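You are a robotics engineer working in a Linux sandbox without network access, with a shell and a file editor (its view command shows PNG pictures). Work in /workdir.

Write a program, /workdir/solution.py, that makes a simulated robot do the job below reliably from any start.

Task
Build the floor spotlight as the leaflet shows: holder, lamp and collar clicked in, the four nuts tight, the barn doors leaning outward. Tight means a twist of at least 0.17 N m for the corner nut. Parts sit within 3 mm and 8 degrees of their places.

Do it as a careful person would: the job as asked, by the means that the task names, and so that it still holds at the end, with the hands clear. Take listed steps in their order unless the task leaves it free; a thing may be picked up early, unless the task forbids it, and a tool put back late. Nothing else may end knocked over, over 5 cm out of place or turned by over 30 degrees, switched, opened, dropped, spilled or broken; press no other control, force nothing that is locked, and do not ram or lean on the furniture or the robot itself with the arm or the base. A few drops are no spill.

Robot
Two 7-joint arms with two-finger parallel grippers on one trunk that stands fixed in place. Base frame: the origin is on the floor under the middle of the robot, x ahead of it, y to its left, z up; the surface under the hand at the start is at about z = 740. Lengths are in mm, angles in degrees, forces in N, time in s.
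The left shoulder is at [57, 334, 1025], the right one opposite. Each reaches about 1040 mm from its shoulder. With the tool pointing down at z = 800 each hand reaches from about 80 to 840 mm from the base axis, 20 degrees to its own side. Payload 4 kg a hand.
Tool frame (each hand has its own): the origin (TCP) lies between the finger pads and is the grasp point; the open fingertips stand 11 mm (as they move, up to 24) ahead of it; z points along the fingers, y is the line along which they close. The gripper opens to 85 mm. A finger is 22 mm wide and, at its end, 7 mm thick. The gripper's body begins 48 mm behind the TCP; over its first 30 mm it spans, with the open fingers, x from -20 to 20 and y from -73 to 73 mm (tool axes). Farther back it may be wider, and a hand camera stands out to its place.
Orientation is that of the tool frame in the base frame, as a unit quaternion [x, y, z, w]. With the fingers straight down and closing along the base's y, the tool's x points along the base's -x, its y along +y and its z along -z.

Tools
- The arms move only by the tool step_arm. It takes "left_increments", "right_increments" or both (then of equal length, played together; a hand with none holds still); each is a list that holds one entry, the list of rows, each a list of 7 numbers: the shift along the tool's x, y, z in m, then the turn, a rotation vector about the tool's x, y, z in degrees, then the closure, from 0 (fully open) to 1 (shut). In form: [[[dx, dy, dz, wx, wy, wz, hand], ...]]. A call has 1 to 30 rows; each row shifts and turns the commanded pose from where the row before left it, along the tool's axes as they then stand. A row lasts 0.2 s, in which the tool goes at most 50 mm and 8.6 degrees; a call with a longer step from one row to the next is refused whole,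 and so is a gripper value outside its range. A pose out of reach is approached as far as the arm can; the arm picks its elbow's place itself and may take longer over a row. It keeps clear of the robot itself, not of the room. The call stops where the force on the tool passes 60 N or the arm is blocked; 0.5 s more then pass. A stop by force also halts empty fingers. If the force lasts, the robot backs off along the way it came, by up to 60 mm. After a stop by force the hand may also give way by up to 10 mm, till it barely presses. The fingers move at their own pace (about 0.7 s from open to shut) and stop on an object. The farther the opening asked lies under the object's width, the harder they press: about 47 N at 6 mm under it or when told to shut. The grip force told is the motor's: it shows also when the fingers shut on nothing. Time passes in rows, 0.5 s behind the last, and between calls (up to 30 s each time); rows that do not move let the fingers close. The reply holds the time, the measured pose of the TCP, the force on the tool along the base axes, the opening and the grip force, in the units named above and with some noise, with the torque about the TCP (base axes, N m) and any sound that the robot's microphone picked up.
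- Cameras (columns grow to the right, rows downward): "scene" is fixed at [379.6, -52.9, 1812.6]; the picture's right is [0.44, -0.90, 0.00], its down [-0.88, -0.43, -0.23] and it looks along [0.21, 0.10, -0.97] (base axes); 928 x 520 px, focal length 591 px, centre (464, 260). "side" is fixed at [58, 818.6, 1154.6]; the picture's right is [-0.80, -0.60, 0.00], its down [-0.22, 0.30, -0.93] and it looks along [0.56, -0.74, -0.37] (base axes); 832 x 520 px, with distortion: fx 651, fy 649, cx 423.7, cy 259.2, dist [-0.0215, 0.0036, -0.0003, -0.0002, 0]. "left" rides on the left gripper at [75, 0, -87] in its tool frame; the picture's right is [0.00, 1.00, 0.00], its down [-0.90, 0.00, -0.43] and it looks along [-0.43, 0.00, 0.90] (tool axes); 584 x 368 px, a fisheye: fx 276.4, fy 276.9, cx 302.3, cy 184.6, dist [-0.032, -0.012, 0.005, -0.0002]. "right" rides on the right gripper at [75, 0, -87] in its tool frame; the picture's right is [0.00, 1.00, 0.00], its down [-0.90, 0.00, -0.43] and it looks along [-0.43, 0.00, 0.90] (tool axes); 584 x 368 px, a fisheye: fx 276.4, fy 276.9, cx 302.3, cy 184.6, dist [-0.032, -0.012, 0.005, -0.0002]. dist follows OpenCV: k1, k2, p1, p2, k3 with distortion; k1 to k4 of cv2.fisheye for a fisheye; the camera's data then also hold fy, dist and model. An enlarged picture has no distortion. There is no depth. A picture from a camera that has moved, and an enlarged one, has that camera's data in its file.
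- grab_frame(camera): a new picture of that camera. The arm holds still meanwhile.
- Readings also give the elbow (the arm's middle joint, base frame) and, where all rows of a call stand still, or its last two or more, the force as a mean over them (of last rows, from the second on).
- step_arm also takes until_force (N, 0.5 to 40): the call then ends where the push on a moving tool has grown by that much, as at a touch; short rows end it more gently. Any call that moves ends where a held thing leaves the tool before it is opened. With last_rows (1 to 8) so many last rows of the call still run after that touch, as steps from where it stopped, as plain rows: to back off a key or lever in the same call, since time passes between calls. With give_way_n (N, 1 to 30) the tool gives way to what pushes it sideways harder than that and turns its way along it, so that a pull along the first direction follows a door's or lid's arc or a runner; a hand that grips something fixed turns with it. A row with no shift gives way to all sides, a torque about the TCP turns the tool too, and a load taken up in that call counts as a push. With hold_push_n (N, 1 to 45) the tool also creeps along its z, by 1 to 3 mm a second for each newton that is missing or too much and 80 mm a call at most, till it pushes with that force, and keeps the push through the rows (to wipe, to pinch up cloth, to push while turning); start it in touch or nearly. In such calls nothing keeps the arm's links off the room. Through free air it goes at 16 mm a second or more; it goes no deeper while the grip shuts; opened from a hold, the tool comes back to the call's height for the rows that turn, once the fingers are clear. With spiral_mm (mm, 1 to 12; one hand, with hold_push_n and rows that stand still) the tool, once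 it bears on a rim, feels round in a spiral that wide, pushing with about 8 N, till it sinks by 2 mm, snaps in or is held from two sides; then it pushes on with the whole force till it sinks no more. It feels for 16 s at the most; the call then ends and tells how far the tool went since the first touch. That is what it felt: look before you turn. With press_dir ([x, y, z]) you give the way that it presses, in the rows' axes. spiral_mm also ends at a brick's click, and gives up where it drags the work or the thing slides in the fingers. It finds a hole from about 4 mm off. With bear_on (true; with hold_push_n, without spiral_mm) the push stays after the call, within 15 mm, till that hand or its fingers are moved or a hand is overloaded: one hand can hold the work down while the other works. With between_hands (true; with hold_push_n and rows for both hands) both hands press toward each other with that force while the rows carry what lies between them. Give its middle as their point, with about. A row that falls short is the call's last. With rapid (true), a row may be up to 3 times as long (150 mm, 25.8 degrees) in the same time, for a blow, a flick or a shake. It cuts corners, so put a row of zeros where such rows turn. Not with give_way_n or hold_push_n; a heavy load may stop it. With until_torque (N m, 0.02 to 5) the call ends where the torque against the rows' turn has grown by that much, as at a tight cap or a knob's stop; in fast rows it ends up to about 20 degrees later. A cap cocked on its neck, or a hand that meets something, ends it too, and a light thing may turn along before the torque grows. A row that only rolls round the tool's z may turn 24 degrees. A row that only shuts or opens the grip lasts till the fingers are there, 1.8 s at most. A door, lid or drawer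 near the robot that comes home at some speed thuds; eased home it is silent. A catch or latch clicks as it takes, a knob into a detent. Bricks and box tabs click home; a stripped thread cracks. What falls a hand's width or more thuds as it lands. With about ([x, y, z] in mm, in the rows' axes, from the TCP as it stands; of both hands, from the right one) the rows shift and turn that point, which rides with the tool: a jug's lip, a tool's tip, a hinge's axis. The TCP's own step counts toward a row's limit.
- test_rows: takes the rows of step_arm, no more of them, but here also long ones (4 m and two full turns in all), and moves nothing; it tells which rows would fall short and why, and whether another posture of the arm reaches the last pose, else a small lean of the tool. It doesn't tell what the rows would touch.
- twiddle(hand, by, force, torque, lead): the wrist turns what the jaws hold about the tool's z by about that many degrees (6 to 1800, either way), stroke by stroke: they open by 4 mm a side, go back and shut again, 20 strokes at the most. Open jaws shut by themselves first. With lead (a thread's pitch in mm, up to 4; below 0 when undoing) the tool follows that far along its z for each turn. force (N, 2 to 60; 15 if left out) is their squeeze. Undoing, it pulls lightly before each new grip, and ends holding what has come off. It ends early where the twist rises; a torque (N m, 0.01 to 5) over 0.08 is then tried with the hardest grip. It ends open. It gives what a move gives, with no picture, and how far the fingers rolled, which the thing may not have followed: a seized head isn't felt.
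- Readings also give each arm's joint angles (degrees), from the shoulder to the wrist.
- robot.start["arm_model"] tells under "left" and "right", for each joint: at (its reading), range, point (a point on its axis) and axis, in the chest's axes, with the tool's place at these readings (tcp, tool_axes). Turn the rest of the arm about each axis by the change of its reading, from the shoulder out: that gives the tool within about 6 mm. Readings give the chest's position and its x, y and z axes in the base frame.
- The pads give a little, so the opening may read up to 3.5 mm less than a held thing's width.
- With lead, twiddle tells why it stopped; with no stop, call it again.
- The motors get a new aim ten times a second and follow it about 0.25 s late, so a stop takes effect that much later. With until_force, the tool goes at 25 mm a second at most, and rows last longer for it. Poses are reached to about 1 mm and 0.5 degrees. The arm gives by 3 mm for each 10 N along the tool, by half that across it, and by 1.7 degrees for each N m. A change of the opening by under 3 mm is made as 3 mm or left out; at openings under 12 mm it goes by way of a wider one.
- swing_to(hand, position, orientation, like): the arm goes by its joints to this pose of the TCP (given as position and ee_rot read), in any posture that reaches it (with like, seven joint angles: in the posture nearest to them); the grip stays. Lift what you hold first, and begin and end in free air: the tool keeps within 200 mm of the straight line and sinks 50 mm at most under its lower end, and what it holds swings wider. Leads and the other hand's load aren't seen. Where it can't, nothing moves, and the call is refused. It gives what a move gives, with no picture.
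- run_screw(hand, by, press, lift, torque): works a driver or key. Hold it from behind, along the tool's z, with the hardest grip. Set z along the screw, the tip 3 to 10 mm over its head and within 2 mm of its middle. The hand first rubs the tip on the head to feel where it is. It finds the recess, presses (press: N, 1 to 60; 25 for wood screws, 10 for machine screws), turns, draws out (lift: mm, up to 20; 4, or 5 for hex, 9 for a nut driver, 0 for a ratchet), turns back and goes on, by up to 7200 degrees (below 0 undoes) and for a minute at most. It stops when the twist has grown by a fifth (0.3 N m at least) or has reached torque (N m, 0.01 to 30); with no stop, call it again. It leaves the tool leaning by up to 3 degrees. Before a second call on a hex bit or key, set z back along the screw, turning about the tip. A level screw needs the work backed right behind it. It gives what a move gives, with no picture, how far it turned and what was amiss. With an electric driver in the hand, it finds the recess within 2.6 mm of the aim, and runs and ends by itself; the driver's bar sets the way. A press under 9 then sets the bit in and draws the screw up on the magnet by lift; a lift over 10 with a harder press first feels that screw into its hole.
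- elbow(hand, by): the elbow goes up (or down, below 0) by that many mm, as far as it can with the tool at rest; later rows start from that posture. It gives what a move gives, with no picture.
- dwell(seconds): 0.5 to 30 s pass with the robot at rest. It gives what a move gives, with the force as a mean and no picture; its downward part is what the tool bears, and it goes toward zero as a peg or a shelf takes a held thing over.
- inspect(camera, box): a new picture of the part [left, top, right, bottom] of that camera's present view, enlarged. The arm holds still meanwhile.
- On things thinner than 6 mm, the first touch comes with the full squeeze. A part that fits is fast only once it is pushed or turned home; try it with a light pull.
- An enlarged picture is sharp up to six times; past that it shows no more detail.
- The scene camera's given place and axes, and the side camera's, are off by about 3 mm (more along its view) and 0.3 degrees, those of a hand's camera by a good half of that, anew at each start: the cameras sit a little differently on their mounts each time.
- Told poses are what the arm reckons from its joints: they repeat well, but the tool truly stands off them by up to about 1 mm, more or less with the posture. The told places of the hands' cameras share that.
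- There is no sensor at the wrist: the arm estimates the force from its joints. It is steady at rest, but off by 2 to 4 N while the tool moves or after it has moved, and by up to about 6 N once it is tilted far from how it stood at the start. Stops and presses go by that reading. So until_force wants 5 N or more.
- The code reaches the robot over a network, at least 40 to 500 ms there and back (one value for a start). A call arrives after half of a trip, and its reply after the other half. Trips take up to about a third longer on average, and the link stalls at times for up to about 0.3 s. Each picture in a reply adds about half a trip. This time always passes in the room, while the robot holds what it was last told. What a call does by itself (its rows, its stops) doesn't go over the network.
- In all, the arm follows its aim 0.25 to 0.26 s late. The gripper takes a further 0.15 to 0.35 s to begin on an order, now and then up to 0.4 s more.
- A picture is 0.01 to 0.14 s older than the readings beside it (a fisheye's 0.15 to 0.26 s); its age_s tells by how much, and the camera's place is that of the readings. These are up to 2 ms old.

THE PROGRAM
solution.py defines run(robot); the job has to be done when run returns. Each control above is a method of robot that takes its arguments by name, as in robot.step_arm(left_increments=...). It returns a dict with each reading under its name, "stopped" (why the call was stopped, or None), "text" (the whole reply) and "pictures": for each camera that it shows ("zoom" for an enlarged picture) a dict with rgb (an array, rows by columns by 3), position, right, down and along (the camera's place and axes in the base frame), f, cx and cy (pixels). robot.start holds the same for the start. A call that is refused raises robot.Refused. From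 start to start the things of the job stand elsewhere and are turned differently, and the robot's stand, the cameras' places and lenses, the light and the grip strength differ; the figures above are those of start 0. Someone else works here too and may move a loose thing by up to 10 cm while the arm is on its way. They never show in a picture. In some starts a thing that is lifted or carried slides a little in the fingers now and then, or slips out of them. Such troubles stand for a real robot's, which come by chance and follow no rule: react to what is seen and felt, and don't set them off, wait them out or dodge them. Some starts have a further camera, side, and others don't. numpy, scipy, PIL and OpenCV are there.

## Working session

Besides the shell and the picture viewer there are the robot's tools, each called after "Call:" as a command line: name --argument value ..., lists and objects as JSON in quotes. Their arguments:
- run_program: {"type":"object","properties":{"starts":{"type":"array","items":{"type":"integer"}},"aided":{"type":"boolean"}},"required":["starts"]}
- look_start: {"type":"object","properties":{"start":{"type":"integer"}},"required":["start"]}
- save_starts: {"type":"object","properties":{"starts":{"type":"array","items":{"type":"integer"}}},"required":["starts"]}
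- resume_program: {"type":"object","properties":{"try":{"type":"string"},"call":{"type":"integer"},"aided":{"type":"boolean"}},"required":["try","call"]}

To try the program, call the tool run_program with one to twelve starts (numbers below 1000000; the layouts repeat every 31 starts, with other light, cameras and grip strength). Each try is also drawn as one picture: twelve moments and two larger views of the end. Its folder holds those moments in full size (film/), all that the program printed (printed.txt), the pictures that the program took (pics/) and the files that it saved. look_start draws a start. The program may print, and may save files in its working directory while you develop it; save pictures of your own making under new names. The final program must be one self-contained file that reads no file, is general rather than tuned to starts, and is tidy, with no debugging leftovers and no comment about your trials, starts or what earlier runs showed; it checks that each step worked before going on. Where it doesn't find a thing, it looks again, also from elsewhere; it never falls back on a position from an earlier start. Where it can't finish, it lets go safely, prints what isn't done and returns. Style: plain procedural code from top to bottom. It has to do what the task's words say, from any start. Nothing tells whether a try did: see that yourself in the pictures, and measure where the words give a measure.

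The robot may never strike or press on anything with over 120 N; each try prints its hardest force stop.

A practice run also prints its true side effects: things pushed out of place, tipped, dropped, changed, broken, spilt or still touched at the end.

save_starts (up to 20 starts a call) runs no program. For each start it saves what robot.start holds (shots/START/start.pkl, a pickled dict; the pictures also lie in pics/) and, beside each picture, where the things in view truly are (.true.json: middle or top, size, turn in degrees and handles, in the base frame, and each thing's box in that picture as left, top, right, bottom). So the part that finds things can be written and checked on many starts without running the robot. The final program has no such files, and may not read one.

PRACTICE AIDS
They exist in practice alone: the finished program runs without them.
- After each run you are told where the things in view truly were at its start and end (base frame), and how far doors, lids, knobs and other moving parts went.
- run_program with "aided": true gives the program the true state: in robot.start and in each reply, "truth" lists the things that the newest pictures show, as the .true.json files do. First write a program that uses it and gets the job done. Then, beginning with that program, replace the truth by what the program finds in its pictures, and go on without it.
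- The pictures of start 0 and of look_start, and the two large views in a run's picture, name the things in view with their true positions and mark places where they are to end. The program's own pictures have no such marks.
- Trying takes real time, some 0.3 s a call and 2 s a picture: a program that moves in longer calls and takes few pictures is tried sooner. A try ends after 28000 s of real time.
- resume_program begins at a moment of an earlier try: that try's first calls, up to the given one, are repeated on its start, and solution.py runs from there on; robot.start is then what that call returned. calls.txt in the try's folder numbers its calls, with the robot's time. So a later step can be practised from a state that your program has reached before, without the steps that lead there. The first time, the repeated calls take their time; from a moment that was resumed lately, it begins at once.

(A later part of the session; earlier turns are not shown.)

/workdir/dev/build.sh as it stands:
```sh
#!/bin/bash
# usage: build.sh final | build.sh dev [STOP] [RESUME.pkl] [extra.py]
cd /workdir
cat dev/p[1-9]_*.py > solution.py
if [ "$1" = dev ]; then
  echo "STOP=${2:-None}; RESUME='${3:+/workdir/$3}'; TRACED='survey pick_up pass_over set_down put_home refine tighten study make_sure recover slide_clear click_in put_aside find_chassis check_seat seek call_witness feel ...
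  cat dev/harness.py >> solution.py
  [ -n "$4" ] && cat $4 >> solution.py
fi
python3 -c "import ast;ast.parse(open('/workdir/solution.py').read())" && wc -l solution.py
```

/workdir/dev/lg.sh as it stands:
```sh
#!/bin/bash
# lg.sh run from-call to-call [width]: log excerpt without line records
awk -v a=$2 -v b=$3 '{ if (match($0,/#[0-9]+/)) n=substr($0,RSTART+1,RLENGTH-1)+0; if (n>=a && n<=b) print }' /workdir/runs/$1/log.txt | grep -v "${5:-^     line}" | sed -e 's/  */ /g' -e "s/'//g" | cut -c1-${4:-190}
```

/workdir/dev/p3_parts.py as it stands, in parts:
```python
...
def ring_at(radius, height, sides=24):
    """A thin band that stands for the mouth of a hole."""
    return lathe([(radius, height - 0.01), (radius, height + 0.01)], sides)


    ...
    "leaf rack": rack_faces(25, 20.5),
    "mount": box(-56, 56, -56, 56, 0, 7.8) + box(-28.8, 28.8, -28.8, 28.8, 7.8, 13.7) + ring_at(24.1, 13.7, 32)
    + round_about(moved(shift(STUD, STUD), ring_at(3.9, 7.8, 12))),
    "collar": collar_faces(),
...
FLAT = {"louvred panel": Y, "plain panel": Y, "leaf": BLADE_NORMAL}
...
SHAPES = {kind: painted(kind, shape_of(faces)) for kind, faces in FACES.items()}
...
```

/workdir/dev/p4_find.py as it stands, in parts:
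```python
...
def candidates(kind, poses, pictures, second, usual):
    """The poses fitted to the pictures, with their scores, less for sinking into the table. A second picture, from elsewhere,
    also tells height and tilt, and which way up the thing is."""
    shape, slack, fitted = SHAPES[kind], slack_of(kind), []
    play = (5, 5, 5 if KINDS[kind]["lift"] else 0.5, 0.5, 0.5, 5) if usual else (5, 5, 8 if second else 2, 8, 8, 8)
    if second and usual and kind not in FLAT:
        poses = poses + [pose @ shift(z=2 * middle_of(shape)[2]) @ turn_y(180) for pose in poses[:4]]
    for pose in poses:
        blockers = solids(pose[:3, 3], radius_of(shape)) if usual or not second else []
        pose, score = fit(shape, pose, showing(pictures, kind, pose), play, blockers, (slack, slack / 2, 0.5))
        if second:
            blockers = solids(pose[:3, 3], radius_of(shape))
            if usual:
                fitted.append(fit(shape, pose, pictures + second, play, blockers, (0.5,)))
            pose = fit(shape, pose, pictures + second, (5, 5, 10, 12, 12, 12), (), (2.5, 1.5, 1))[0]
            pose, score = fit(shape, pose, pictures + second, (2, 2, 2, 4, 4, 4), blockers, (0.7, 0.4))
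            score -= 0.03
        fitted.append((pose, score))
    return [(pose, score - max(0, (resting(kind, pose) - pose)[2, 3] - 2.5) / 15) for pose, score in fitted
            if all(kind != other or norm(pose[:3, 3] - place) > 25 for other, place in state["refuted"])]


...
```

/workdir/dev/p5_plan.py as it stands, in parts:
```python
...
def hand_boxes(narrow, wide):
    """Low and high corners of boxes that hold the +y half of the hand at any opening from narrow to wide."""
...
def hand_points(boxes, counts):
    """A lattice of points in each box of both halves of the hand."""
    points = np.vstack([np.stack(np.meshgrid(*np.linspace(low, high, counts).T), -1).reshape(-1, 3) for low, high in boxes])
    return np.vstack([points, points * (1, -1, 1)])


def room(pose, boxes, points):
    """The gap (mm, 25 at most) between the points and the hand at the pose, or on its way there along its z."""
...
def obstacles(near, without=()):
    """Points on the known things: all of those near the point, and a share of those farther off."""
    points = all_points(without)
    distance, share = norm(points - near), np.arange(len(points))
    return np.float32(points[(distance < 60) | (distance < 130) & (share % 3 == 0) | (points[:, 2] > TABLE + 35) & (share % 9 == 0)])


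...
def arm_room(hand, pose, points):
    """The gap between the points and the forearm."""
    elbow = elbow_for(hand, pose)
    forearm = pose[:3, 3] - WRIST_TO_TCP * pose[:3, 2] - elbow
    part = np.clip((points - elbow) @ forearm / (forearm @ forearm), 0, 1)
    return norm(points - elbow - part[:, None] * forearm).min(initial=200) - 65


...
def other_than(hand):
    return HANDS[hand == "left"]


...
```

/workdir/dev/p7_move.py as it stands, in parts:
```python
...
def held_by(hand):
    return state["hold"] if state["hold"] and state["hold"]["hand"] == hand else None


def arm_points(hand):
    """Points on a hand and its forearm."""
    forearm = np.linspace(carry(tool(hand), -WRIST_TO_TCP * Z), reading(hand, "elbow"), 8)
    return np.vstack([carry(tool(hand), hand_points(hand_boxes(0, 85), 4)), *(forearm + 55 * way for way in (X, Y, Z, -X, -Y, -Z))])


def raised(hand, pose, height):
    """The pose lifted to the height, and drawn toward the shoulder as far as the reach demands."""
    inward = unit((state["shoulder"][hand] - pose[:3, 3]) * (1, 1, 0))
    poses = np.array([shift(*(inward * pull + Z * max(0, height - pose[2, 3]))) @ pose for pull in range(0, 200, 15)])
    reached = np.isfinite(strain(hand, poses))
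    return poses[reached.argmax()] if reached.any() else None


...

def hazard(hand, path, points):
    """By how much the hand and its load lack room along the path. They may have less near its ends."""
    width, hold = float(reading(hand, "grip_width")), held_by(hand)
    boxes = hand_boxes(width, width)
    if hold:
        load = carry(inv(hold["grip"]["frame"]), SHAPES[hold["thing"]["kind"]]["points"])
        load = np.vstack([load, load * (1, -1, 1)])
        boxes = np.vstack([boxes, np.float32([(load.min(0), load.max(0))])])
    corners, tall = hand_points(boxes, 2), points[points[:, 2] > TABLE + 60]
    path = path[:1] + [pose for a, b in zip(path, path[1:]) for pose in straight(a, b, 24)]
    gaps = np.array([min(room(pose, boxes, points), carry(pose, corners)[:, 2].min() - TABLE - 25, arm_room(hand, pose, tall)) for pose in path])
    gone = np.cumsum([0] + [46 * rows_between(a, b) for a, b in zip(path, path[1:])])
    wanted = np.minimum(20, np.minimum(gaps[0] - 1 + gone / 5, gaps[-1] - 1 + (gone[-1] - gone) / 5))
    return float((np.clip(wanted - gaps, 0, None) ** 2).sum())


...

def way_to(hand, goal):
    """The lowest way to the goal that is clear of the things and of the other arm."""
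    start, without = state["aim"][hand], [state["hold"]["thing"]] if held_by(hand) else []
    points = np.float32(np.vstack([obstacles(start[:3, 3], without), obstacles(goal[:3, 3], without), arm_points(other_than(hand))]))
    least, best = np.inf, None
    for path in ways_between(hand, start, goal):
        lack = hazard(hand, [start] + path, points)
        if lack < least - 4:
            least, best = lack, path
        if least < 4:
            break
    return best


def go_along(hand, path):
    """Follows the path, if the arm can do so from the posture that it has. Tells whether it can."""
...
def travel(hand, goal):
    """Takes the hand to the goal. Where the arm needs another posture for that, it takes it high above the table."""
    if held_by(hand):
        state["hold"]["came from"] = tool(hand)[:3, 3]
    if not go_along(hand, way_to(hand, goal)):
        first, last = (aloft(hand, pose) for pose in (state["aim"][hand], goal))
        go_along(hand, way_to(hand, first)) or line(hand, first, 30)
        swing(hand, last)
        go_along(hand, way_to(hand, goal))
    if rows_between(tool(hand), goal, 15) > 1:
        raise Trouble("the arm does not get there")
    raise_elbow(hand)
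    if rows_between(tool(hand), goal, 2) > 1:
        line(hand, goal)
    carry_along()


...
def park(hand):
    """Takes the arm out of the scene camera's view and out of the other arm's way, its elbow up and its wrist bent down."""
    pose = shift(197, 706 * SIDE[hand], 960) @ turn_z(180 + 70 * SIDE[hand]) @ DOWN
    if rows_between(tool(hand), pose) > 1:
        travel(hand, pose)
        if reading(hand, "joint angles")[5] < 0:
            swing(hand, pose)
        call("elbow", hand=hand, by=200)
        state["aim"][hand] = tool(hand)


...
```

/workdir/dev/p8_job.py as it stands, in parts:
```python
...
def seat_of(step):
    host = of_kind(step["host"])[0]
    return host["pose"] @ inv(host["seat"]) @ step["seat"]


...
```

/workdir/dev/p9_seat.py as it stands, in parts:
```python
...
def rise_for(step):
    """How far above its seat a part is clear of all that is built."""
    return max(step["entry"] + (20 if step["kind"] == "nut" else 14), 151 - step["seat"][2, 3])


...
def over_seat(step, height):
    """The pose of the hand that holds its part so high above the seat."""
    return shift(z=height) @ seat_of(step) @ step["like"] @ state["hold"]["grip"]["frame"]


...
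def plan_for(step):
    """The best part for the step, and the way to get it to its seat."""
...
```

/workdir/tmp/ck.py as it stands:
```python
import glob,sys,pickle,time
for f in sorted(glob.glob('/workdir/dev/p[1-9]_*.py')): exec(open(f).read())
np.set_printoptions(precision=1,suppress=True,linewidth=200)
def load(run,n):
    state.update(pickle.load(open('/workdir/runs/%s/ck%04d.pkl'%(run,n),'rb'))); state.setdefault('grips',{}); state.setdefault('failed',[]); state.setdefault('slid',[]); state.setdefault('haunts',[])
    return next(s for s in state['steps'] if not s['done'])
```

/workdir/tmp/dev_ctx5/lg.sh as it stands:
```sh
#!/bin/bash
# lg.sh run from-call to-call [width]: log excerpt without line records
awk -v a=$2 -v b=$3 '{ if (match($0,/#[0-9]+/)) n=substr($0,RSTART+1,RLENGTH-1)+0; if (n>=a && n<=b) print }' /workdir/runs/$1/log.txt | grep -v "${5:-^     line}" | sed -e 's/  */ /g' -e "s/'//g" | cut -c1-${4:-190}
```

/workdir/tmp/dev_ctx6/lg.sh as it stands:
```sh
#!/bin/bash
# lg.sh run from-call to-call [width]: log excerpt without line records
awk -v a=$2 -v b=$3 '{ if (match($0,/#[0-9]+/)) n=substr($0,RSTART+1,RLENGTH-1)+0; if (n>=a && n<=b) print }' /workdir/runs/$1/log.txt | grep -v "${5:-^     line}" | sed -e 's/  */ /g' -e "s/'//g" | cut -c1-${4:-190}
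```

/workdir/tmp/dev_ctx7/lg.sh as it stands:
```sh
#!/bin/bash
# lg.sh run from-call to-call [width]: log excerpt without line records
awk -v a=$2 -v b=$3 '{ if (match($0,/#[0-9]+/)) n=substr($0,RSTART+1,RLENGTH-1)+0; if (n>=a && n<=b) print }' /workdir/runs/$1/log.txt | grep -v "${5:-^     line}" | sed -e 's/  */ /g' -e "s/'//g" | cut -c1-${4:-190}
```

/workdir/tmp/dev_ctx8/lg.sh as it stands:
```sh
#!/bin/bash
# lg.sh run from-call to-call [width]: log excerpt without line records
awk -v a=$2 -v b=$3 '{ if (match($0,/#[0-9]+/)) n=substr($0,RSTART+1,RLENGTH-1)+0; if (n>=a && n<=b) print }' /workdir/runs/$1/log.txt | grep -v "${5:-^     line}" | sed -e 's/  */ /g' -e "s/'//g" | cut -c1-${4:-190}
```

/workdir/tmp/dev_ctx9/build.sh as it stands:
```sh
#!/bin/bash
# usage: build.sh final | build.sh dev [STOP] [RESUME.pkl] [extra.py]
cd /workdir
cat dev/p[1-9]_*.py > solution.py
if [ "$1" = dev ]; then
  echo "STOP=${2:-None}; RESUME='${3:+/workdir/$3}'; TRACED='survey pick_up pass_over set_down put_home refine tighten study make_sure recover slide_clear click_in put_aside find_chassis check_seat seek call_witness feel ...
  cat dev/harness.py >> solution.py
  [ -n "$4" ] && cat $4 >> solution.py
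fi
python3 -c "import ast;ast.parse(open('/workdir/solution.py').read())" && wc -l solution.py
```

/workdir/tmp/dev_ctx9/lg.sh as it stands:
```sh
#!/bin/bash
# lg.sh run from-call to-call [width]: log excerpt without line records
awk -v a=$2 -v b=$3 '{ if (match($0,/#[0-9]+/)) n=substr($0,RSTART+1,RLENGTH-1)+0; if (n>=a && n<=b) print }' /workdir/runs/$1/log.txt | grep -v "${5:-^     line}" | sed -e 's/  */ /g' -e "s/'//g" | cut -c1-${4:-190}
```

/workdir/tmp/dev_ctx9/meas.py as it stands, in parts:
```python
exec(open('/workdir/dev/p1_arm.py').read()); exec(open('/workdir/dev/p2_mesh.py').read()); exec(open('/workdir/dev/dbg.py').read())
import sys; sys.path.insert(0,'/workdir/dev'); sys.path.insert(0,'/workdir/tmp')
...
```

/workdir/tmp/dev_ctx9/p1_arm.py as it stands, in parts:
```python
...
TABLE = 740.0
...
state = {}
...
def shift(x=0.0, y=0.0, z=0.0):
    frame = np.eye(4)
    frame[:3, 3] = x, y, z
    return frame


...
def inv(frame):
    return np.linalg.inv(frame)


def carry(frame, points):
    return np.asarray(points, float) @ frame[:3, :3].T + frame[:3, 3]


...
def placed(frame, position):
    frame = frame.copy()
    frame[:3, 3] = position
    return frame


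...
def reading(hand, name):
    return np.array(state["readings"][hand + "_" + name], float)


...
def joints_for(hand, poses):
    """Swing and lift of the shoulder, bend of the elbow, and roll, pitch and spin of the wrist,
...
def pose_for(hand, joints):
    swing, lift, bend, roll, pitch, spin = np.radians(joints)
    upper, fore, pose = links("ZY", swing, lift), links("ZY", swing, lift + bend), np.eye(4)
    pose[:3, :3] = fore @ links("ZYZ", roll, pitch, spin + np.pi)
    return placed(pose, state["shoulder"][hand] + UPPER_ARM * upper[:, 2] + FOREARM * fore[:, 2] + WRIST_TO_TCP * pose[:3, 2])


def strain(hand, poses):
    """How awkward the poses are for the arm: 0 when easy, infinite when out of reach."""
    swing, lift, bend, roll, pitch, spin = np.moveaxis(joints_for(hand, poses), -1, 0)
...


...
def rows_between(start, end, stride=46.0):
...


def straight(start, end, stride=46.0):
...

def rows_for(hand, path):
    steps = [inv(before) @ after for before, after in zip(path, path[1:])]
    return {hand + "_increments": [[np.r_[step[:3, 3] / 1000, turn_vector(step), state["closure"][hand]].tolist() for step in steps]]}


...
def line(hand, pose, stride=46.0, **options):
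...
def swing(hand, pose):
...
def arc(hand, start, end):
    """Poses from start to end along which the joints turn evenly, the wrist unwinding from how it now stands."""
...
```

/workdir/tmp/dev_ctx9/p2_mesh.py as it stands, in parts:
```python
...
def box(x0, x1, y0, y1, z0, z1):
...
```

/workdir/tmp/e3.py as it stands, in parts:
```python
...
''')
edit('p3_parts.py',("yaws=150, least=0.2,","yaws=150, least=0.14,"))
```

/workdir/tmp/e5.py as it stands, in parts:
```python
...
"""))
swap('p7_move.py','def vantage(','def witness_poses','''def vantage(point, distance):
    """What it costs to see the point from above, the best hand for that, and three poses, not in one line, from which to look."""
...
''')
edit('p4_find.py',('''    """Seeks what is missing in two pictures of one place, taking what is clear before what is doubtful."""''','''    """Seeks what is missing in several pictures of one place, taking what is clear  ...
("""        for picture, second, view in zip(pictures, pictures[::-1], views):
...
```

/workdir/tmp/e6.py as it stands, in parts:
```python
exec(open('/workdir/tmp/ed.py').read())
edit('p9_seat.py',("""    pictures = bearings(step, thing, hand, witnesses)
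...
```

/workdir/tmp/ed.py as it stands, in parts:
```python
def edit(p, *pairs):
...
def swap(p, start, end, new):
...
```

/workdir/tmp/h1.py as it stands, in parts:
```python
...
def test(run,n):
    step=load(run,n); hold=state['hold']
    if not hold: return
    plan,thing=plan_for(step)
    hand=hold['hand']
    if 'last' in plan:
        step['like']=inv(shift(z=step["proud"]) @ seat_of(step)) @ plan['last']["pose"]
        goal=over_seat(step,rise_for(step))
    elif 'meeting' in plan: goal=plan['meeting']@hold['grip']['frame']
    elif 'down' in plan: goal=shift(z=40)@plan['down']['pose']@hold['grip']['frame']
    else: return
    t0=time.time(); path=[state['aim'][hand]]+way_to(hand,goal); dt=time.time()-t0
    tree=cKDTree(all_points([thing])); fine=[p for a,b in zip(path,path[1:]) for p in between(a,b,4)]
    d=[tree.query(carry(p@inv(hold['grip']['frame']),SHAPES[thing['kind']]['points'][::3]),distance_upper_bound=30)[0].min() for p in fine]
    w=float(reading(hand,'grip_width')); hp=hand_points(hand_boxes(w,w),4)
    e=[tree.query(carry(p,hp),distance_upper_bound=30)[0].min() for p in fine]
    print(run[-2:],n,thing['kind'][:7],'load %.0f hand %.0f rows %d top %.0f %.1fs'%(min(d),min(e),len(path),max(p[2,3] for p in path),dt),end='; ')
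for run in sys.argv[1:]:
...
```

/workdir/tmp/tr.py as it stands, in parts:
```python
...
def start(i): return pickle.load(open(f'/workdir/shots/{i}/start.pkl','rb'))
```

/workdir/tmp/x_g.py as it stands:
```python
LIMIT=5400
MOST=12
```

```bash
cd /workdir && dev/lg.sh 036_start154 92 112 170 | head -34; echo ....; dev/lg.sh 036_start154 933 960 170 | grep -v " line " | head -24; echo ....; dev/lg.sh 036_start133 808 824 170 | head -24
```

```text
STEP 1 reflector #92
 plan 0.0 last:left lean8 w56 gap7 gc0.7 0.0s
 > put_home #92 t132 real179
 elbow left [173.1, -33.5, 158.9, 85.8, 18.1, 56.2, -34.9]
 travel left [600.3 264.6 929.4] ways 2 lack 0 err [0.5 -0.6 0.3] [0.1 0.1 -0.0] q [173 -34 159 86 18 56 -35] 6s
 locate reflector 0.85 at [603.2 265.0 905.5] moved [0.1 0.3 -0.4] [-0.0 0.1 -0.1] o0097_019.jpg 0.1s
 truth off [-0.2 1.0 -0.5] tilt 0 mine 0 yaw 82.0 mine -165
 locate chassis 0.49 at [602.8 265.2 805.5] moved [0.2 0.0 -0.1] [0.0 -0.0 -0.0] o0099_020.jpg 0.2s
 locate chassis 0.49 at [602.8 265.2 805.5] moved [0.2 0.0 -0.0] [0.0 -0.0 -0.0] o0099_021.jpg 0.3s
 #101 t146 step_arm {until_force: 10} [600.8 264.8 856.6] F [0.2 0.4 0.5] w 55.6 
 locate chassis 0.62 at [602.7 265.1 805.4] moved [-0.1 -0.1 -0.1] [-0.0 0.0 -0.0] o0103_022.jpg 0.1s
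 locate reflector 0.80 at [603.5 265.4 832.6] moved [-0.0 -0.0 -0.1] [0.1 -0.1 0.0] o0103_023.jpg 0.0s
 truth off [-0.5 0.6 -0.6] tilt 1 mine 1 yaw 82.0 mine -164
 > feel_in #103 t147 real205
 #105 t150 step_arm {until_force: 8} [599.9 264.0 843.4] F [-1.2 0.0 1.6] w 55.6 
 #107 t154 step_arm {until_force: 6} [601.1 264.2 826.2] F [-4.1 -1.1 1.4] w 55.6 stopped in row 14 (left hand): the force on the tool changed by as much as was asked; th
 #108 t156 step_arm {until_force: 9} [601.3 264.6 825.5] F [-0.4 -3.1 0.9] w 55.6 stopped in row 6 (left hand): the force on the tool changed by as much as was asked; the
 #109 t158 step_arm {until_force: 9} [601.8 264.5 825.3] F [-1.5 -0.3 1.1] w 55.6 stopped in row 5 (left hand): the force on the tool changed by as much as was asked; the
 !! put_home the reflector will not go in
 > recover #110 t161 real226
STEP 1 reflector #111
 plan 0.0 last:left lean8 w56 gap7 gc0.7 0.0s
 > put_home #111 t164 real229
 elbow left [166.3, -35.3, 147.2, 86.5, 26.4, 57.5, -41.4]
 travel left [600.2 264.2 929.6] ways 1 lack 0 err [0.5 -0.5 -0.3] [-0.0 -0.1 -0.2] q [166 -35 147 86 26 58 -41] 2s
 locate reflector 0.89 at [602.8 264.4 905.1] moved [-0.3 -0.2 -0.1] [-1.4 3.9 0.0] o0116_024.jpg 0.1s
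 truth off [0.2 0.6 -0.1] tilt 4 mine 4 yaw 82.0 mine -165
 locate chassis 0.49 at [602.5 265.0 805.4] moved [-0.1 -0.0 0.0] [0.0 0.0 0.0] o0118_025.jpg 0.3s
 locate chassis 0.49 at [602.5 265.0 805.4] moved [-0.1 -0.0 0.0] [0.0 0.0 0.0] o0118_026.jpg 0.6s
....
STEP 12 nut #933
 plan 0.0 last:right lean31 w22 gap4 gc0.7 0.0s
 > put_home #933 t1551 real2428
 travel right [544.5 291.3 916.3] ways 2 lack 0 err [0.1 -0.9 0.0] [0.4 0.1 0.1] q [ 36 61 -25 42 0 57 47] 5s
 locate nut 0.65 at [544.1 295.6 898.5] moved [-0.1 -1.0 0.4] [0.4 0.0 -0.0] o0937_170.jpg 0.0s
 locate mount 0.75 at [604.3 266.0 858.9] moved [1.1 1.6 -0.5] [-0.0 -0.0 0.7] o0939_171.jpg 0.1s
 truth off [-1.3 -1.0 2.1] tilt 0 mine 0 yaw 16.0 mine -74
 #941 t1560 step_arm {until_force: 10} [544.6 293.0 915.0] F [-2.3 1.5 -2.2] w 21.3 
 locate studs 0.35 at [604.0 266.1 861.3] moved [0.2 -0.0 -0.1] [-0.0 0.0 -0.5] o0943_172.jpg 0.0s
 locate nut 0.63 at [544.4 297.4 896.9] moved [-0.0 -1.0 -0.3] [0.2 -0.0 -0.0] o0943_173.jpg 0.0s
 > feel_in #943 t1561 real2446
 #945 t1564 step_arm {until_force: 8} [545.4 293.9 902.8] F [-1.0 1.3 -1.1] w 21.3 
 #947 t1567 step_arm {until_force: 6} [543.8 294.0 894.6] F [-4.5 1.1 0.1] w 21.3 stopped in row 8 (right hand): the force on the tool changed by as much as was asked; th
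 #949 t1570 step_arm {until_force: 6} [546.2 293.5 898.7] F [-2.6 0.8 -0.8] w 21.3 stopped in row 7 (right hand): the force on the tool changed by as much as was asked; t
 #951 t1573 step_arm {until_force: 6} [543.9 293.5 894.5] F [-2.8 0.2 -2.0] w 21.3 stopped in row 7 (right hand): the force on the tool changed by as much as was asked; t
 #953 t1576 step_arm {until_force: 6} [547.3 294.7 898.7] F [-2.9 0.5 -1.6] w 21.3 stopped in row 6 (right hand): the force on the tool changed by as much as was asked; t
 #955 t1579 step_arm {until_force: 6} [544.1 293.9 894.7] F [-2.1 0.6 0.1] w 21.3 stopped in row 9 (right hand): the force on the tool changed by as much as was asked; th
 #957 t1582 step_arm {until_force: 6} [546.5 292.8 898.6] F [-2.4 0.7 -0.8] w 21.3 stopped in row 7 (right hand): the force on the tool changed by as much as was asked; t
 #959 t1585 step_arm {until_force: 6} [546.0 294.5 898.6] F [-2.7 -0.1 -1.3] w 21.3 stopped in row 6 (right hand): the force on the tool changed by as much as was asked; 
....
 > refine #810 t1208 real1781
 locate nut 0.91 at [457.4 155.9 746.8] moved [0.9 0.5 -0.2] [0.0 0.0 -0.2] o0812_149.jpg 0.0s
STEP 11 nut #812
 plan -0.9 first:left lean8 w22 gap9 gc0.6 last:left lean8 w22 gap8 gc0.6 1.7s
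 > pick_up #812 t1210 real1784
 travel left [450.8 152.2 796.2] ways 1 lack 0 err [0.4 0.3 -0.3] [0.1 0.2 0.1] q [ 22 36 -11 113 26 31 97] 1s
 locate nut 0.87 at [457.3 155.2 746.8] moved [-0.1 -0.7 -0.2] [-0.0 0.0 -0.0] o0817_150.jpg 0.0s
 #819 t1217 step_arm {until_force: 8} [452.5 151.4 786.0] F [0.8 -1.4 0.2] w 30.5 stopped in row 4 (left hand): the force on the tool changed by as much as was asked; the
 !! pick_up the nut could not be gripped
 > recover #821 t1219 real1792
STEP 11 nut #822
 > make_sure #822 t1221 real1794
 > study #822 t1221 real1794
 travel left [447.1 207.3 922.0] ways 2 lack 0 err [0.1 -0.8 0.8] [0.4 0.4 0.1] q [ 7 19 2 112 -23 47 35] 6s
 travel left [491.5 140.2 926.1] ways 1 lack 0 err [0.5 -0.3 0.0] [0.1 0.2 0.3] q [29 37 10 78 -5 77 4] 2s
 travel left [412.0 127.6 922.0] ways 1 lack 0 err [-0.1 -0.4 -0.2] [-0.4 -0.1 -0.0] q [ 57 19 19 113 14 44 -26] 2s
```

```bash
cd /workdir && export OMP_NUM_THREADS=1 OPENBLAS_NUM_THREADS=1; rm -rf tmp/dev_ctx10; cp -r dev tmp/dev_ctx10; cat tmp/ed.py; python3 - <<'E'
exec(open('/workdir/tmp/ed.py').read())
import os; os.chdir('/workdir')
edit('p4_find.py',('if second and usual and kind not in FLAT:','if second and usual and kind not in (*FLAT, "mount"):'))
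edit('p3_parts.py',('''box(-28.8, 28.8, -28.8, 28.8, 7.8, 13.7) + ring_at(24.1, 13.7, 32)
''','''box(-28.8, 28.8, -28.8, 28.8, 7.8, 13.7) + ring_at(24.1, 13.7, 32) + ring_at(24.1, 0, 32)
'''))
swap('p7_move.py','def hazard(','def way_to(','''def gaps_at(hand, poses, points):
    """The room that the hand, its load and its forearm have at each of the poses."""
    width, hold = float(reading(hand, "grip_width")), held_by(hand)
    boxes = hand_boxes(width, width)
    if hold:
        load = carry(inv(hold["grip"]["frame"]), SHAPES[hold["thing"]["kind"]]["points"])
        load = np.vstack([load, load * (1, -1, 1)])
        boxes = np.vstack([boxes, np.float32([(load.min(0), load.max(0))])])
    corners, tall = hand_points(boxes, 2), points[points[:, 2] > TABLE + 60]
    for pose in poses:
        yield min(room(pose, boxes, points), carry(pose, corners)[:, 2].min() - TABLE - 25, arm_room(hand, pose, tall))


def hazard(hand, path, points):
    """By how much the hand and its load lack room along the path. They may have less near its ends."""
    path = path[:1] + through(path, 24)
    gaps = np.array(list(gaps_at(hand, path, points)))
    gone = np.cumsum([0] + [46 * rows_between(a, b) for a, b in zip(path, path[1:])])
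    wanted = np.minimum(20, np.minimum(gaps[0] - 1 + gone / 5, gaps[-1] - 1 + (gone[-1] - gone) / 5))
    return float((np.clip(wanted - gaps, 0, None) ** 2).sum())


def low_way(hand, start, goal, points):
    """The way that keeps a load close above the table and the things on it, so that it has not far to fall; None if there is none."""
    poses, heights = [start] + arc(hand, start, goal), []
    for pose in poses:
        column = np.array([placed(pose, (*pose[:2, 3], height)) for height in np.arange(TABLE + 70, 1100, 6)])
        column = column[np.isfinite(strain(hand, column))]
        heights.append(next((high[2, 3] for high, gap in zip(column, gaps_at(hand, column, points)) if gap > 21), np.inf))
    if max(heights) == np.inf:
        return None
    heights = ndimage.maximum_filter1d(ndimage.grey_closing(heights, 3), 3)
    return through([start] + [placed(pose, (*pose[:2, 3], height)) for pose, height in zip(poses, heights)] + [goal], 36)


def ways_between(hand, start, goal, points):
    """Ever higher ways from the start to the goal."""
    if rows_between(start, goal) < 4:
        yield straight(start, goal, 25)
    if held_by(hand) and (path := low_way(hand, start, goal, points)):
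        yield path
    for height in range(int(min(start[2, 3], goal[2, 3])), 1150, 30):
        for back in (0, 80):
            first, last = (raised(hand, pose @ shift(z=-back), height) for pose in (start, goal))
            if first is not None and last is not None:
                yield straight(start, first, 30) + [first] + arc(hand, first, last) + [last] + straight(last, goal, 30)
    yield arc(hand, start, goal)


''')
edit('p7_move.py',('for path in ways_between(hand, start, goal):','for path in ways_between(hand, start, goal, points):'),
('''        go_along(hand, way_to(hand, first)) or line(hand, first, 30)
        swing(hand, last)
''','''        if not go_along(hand, way_to(hand, first)):
            line(hand, first, 30)
        for joints in np.linspace(joints_for(hand, first), joints_for(hand, last), 2 + state["troubles"] % 3)[1:]:
            swing(hand, pose_for(hand, joints))
'''),
('if reading(hand, "joint angles")[5] < 0:','if reading(hand, "joint angles")[[1, 5]].min() < 0:'),
('its elbow up and its wrist bent down."""','its shoulder, elbow and wrist bent as the plans take them."""'))
edit('p1_arm.py',('def rows_for(','''def through(poses, stride):
    return [pose for start, end in zip(poses, poses[1:]) for pose in straight(start, end, stride)]


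def rows_for('''))
E
sed -i "s/print(run\[-2:\],n,thing\['kind'\]\[:7\],'load %.0f hand %.0f rows %d top %.0f %.1fs'%(min(d),min(e),len(path),max(p\[2,3\] for p in path),dt),end='; ')/print(thing['kind'][:4],'%.0f,%.0f r%d top+%.0f mean%.0f'%(min(d),min(e),len(path),max(p[2,3] for p in path)-goal[2,3],np.mean([p[2,3] for p in path])),'%.1fs'%dt if dt>1 else '',end=';')/" tmp/h1.py; python3 tmp/h1.py 036_start149 036_start133 036_start154
```

```text
def edit(p, *pairs):
    p='/workdir/dev/'+p; s=open(p).read()
    for a,b in pairs:
        assert s.count(a)==1,(p,a,s.count(a))
        s=s.replace(a,b)
    open(p,'w').write(s)
def swap(p, start, end, new):
    p='/workdir/dev/'+p; s=open(p).read(); i=s.index(start); j=s.index(end,i+1) if end else len(s); open(p,'w').write(s[:i]+new+s[j:])
hold 20,17 r16 top+79 mean924 ;refl 25,inf r23 top+7 mean895 ;lamp inf,inf r33 top+25 mean832 ;lamp inf,inf r26 top+70 mean920 ;ring inf,inf r23 top+13 mean883 ;louv 19,inf r14 top+8 mean954 ;louv 19,inf r18 top+7 mean950 ;plai 19,inf r10 top+8 mean932 ;plai 18,inf r15 top+7 mean959 ;moun 20,inf r19 top+21 mean896 ;nut 20,21 r11 top+2 mean873 ;nut 20,21 r18 top+3 mean893 ;nut 20,17 r24 top+80 mean931 ;nut 20,14 r17 top+8 mean902 ;lens 23,inf r24 top+7 mean867 ;
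hold 24,26 r17 top+5 mean885 ;refl 21,inf r24 top+2 mean875 ;lamp 23,20 r29 top+113 mean851 ;lamp inf,inf r25 top+3 mean876 ;ring 21,inf r23 top+9 mean883 ;louv 19,inf r10 top+2 mean950 ;louv 19,inf r16 top+8 mean949 ;plai 19,inf r18 top+7 mean945 ;plai 19,inf r18 top+8 mean943 ;moun 20,inf r18 top+21 mean904 ;nut 20,22 r11 top+3 mean873 ;nut 20,22 r22 top+3 mean847 ;nut 20,22 r11 top+2 mean888 ;nut 20,22 r29 top+3 mean855 ;nut 20,3 r36 top+77 mean942 1.2s;nut 20,22 r25 top+34 mean915 ;lens 23,inf r12 top+7 mean907 ;coll 12,26 r25 top+11 mean862 ;filt 14,27 r15 top+18 mean907 ;leaf inf,inf r34 top+66 mean896 ;leaf 14,inf r25 top+18 mean890 ;leaf 29,28 r31 top+82 mean908 ;leaf 28,25 r31 top+77 mean906 ;leaf 14,inf r18 top+46 mean941 ;leaf inf,26 r32 top+72 mean886 ;leaf 5,25 r16 top+71 mean989 ;leaf 22,23 r35 top+68 mean910 ;leaf 14,inf r43 top+155 mean1027 ;
hold 24,27 r11 top+5 mean891 ;refl inf,inf r23 top+13 mean878 ;refl inf,inf r2 top+1 mean930 ;lamp 28,inf r18 top+12 mean819 ;lamp inf,27 r31 top+7 mean878 ;ring 26,inf r21 top+7 mean886 ;louv 19,inf r17 top+8 mean964 ;louv 17,inf r16 top+8 mean947 ;plai 19,inf r11 top+8 mean958 ;plai 19,inf r13 top+8 mean962 ;moun 20,inf r20 top+25 mean879 ;nut 20,22 r29 top+3 mean844 ;nut 20,20 r17 top+3 mean882 ;nut 20,23 r30 top+14 mean859 ;nut 20,21 r24 top+14 mean881 ;nut 20,20 r2 top+0 mean916 ;lens 22,inf r15 top+7 mean909 ;coll 12,25 r19 top+57 mean906 ;filt inf,inf r15 top+22 mean837 ;filt 14,27 r26 top+18 mean890 ;leaf inf,25 r23 top+31 mean904 ;leaf 28,24 r24 top+25 mean890 ;leaf 14,inf r29 top+19 mean924 ;leaf inf,26 r19 top+4 mean846 ;leaf 14,inf r17 top+78 mean983 ;leaf inf,inf r14 top+0 mean835 ;leaf 14,28 r32 top+65 mean974 ;leaf 29,inf r28 top+60 mean909 ;leaf 5,26 r28 top+60 mean977 ;leaf inf,inf r51 top+19 mean824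 ;leaf inf,inf r11 top+0 mean838 ;leaf 14,inf r20 top+53 mean975 ;
```

```bash
cd /workdir && export OMP_NUM_THREADS=1 OPENBLAS_NUM_THREADS=1; cat > tmp/h5.py <<'E'
exec(open('/workdir/tmp/ck.py').read())
def test(run,n):
    step=load(run,n); hold=state['hold']
    if not hold: return
    plan,thing=plan_for(step)
    hand=hold['hand']
    if 'last' in plan:
        step['like']=inv(shift(z=step["proud"]) @ seat_of(step)) @ plan['last']["pose"]
        goal=over_seat(step,rise_for(step))
    elif 'meeting' in plan: goal=plan['meeting']@hold['grip']['frame']
    elif 'down' in plan: goal=shift(z=40)@plan['down']['pose']@hold['grip']['frame']
    else: return
    start=state['aim'][hand]
    points = np.float32(np.vstack([obstacles(start[:3, 3], [thing]), obstacles(goal[:3, 3], [thing]), arm_points(other_than(hand))]))
    path=low_way(hand,start,goal,points)
    if path is None:
        poses=[start]+arc(hand,start,goal); s=strain(hand,np.array(poses)); print(n,thing['kind'],'None',*[joints_for(hand,p).round() for p in np.array(poses)[~np.isfinite(s)][:1]]); return
    h=hazard(hand,[start]+path,points)
    if h>4:
        p=[start]+through([start]+path,24); print(n,thing['kind'],'h%.0f'%h,' '.join('%.0f:%.0f'%(q[2,3],g) for q,g in zip(p,gaps_at(hand,p,points)) if g<20))
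    else: print(n,'ok+%.0f'%(max(p[2,3] for p in path)-goal[2,3]),end=' ')
for run in sys.argv[1:]:
    for f in sorted(glob.glob('/workdir/runs/%s/ck*.pkl'%run)): test(run,int(f[-8:-4]))
    print()
E
python3 tmp/h5.py 036_start149 036_start133 036_start154
```

```text
44 holder h67 810:12 822:14 834:14 846:14 858:14 870:18
109 ok+7 156 ok+25 192 lamp h24 803:0 816:13 936:15
250 ok+13 288 ok+8 332 ok+7 378 ok+8 421 ok+7 483 ok+21 517 ok+2 630 ok+3 744 nut h25 804:14 816:17 828:17 840:17 852:17 864:17 916:20
865 ok+8 980 ok+7 
45 ok+5 81 ok+2 130 lamp h5 808:14 824:17 839:17 855:19 811:17
165 ok+3 220 ok+9 252 ok+2 298 ok+8 344 ok+7 390 ok+8 455 ok+21 493 ok+3 614 ok+3 648 ok+2 708 ok+3 851 nut h14 811:3 827:2 843:8 860:9 923:17
967 ok+34 1083 ok+7 1117 ok+11 1206 ok+18 1292 ok+66 1313 ok+18 1360 ok+82 1394 ok+77 1413 ok+46 1459 ok+72 1479 ok+71 1558 ok+68 1579 leaf None

54 ok+5 92 ok+13 111 ok+0 183 ok+12 234 ok+7 295 ok+7 330 ok+8 380 ok+8 430 ok+8 481 ok+8 551 ok+25 586 ok+3 701 nut h24 804:14 817:16 831:16 844:16 915:19
814 ok+14 933 ok+14 975 ok+14 1106 ok+7 1160 collar None
1217 ok+22 1243 ok+18 1330 ok+31 1364 ok+25 1383 ok+19 1430 ok+4 1451 ok+78 1503 ok+0 1523 ok+65 1573 ok+60 1592 ok+60 1643 ok+19 1723 ok+0 1743 ok+53 
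```

```bash
cd /workdir && export OMP_NUM_THREADS=1 OPENBLAS_NUM_THREADS=1; python3 - <<'E'
exec(open('/workdir/tmp/ed.py').read())
edit('p7_move.py',('''    gone = np.cumsum([0] + [46 * rows_between(a, b) for a, b in zip(path, path[1:])])''','''    gone = np.cumsum([0] + [46 * rows_between(a, shift(z=0.7 * (a - b)[2, 3]) @ b) for a, b in zip(path, path[1:])])'''))
E
python3 tmp/h5.py 036_start149 036_start133 036_start171 | tr '\n' ' ' | sed -E 's/[0-9]+ ok\+[0-9]+ //g'; echo; python3 tmp/st2.py 036/136:444 036/136:480; dev/build.sh dev "" "" tmp/x_g.py
```

```text
192 lamp h24 803:0 816:13 936:15  1579 leaf None   
036/136:444 ['mount']
    True 0.62 mount 0.71/0.76@622,-88,754 t0 0.71/0.76@622,-88,754 t0
  -> [('mount', array([622.1, -88.8, 754.4]), 0)] 1s
036/136:480 ['mount']
    True 0.62 mount 0.74/0.76@642,-87,754 t0 0.74/0.76@642,-87,754 t0
  -> [('mount', array([642.2, -87.3, 754.5]), 0)] 2s
2440 solution.py
```

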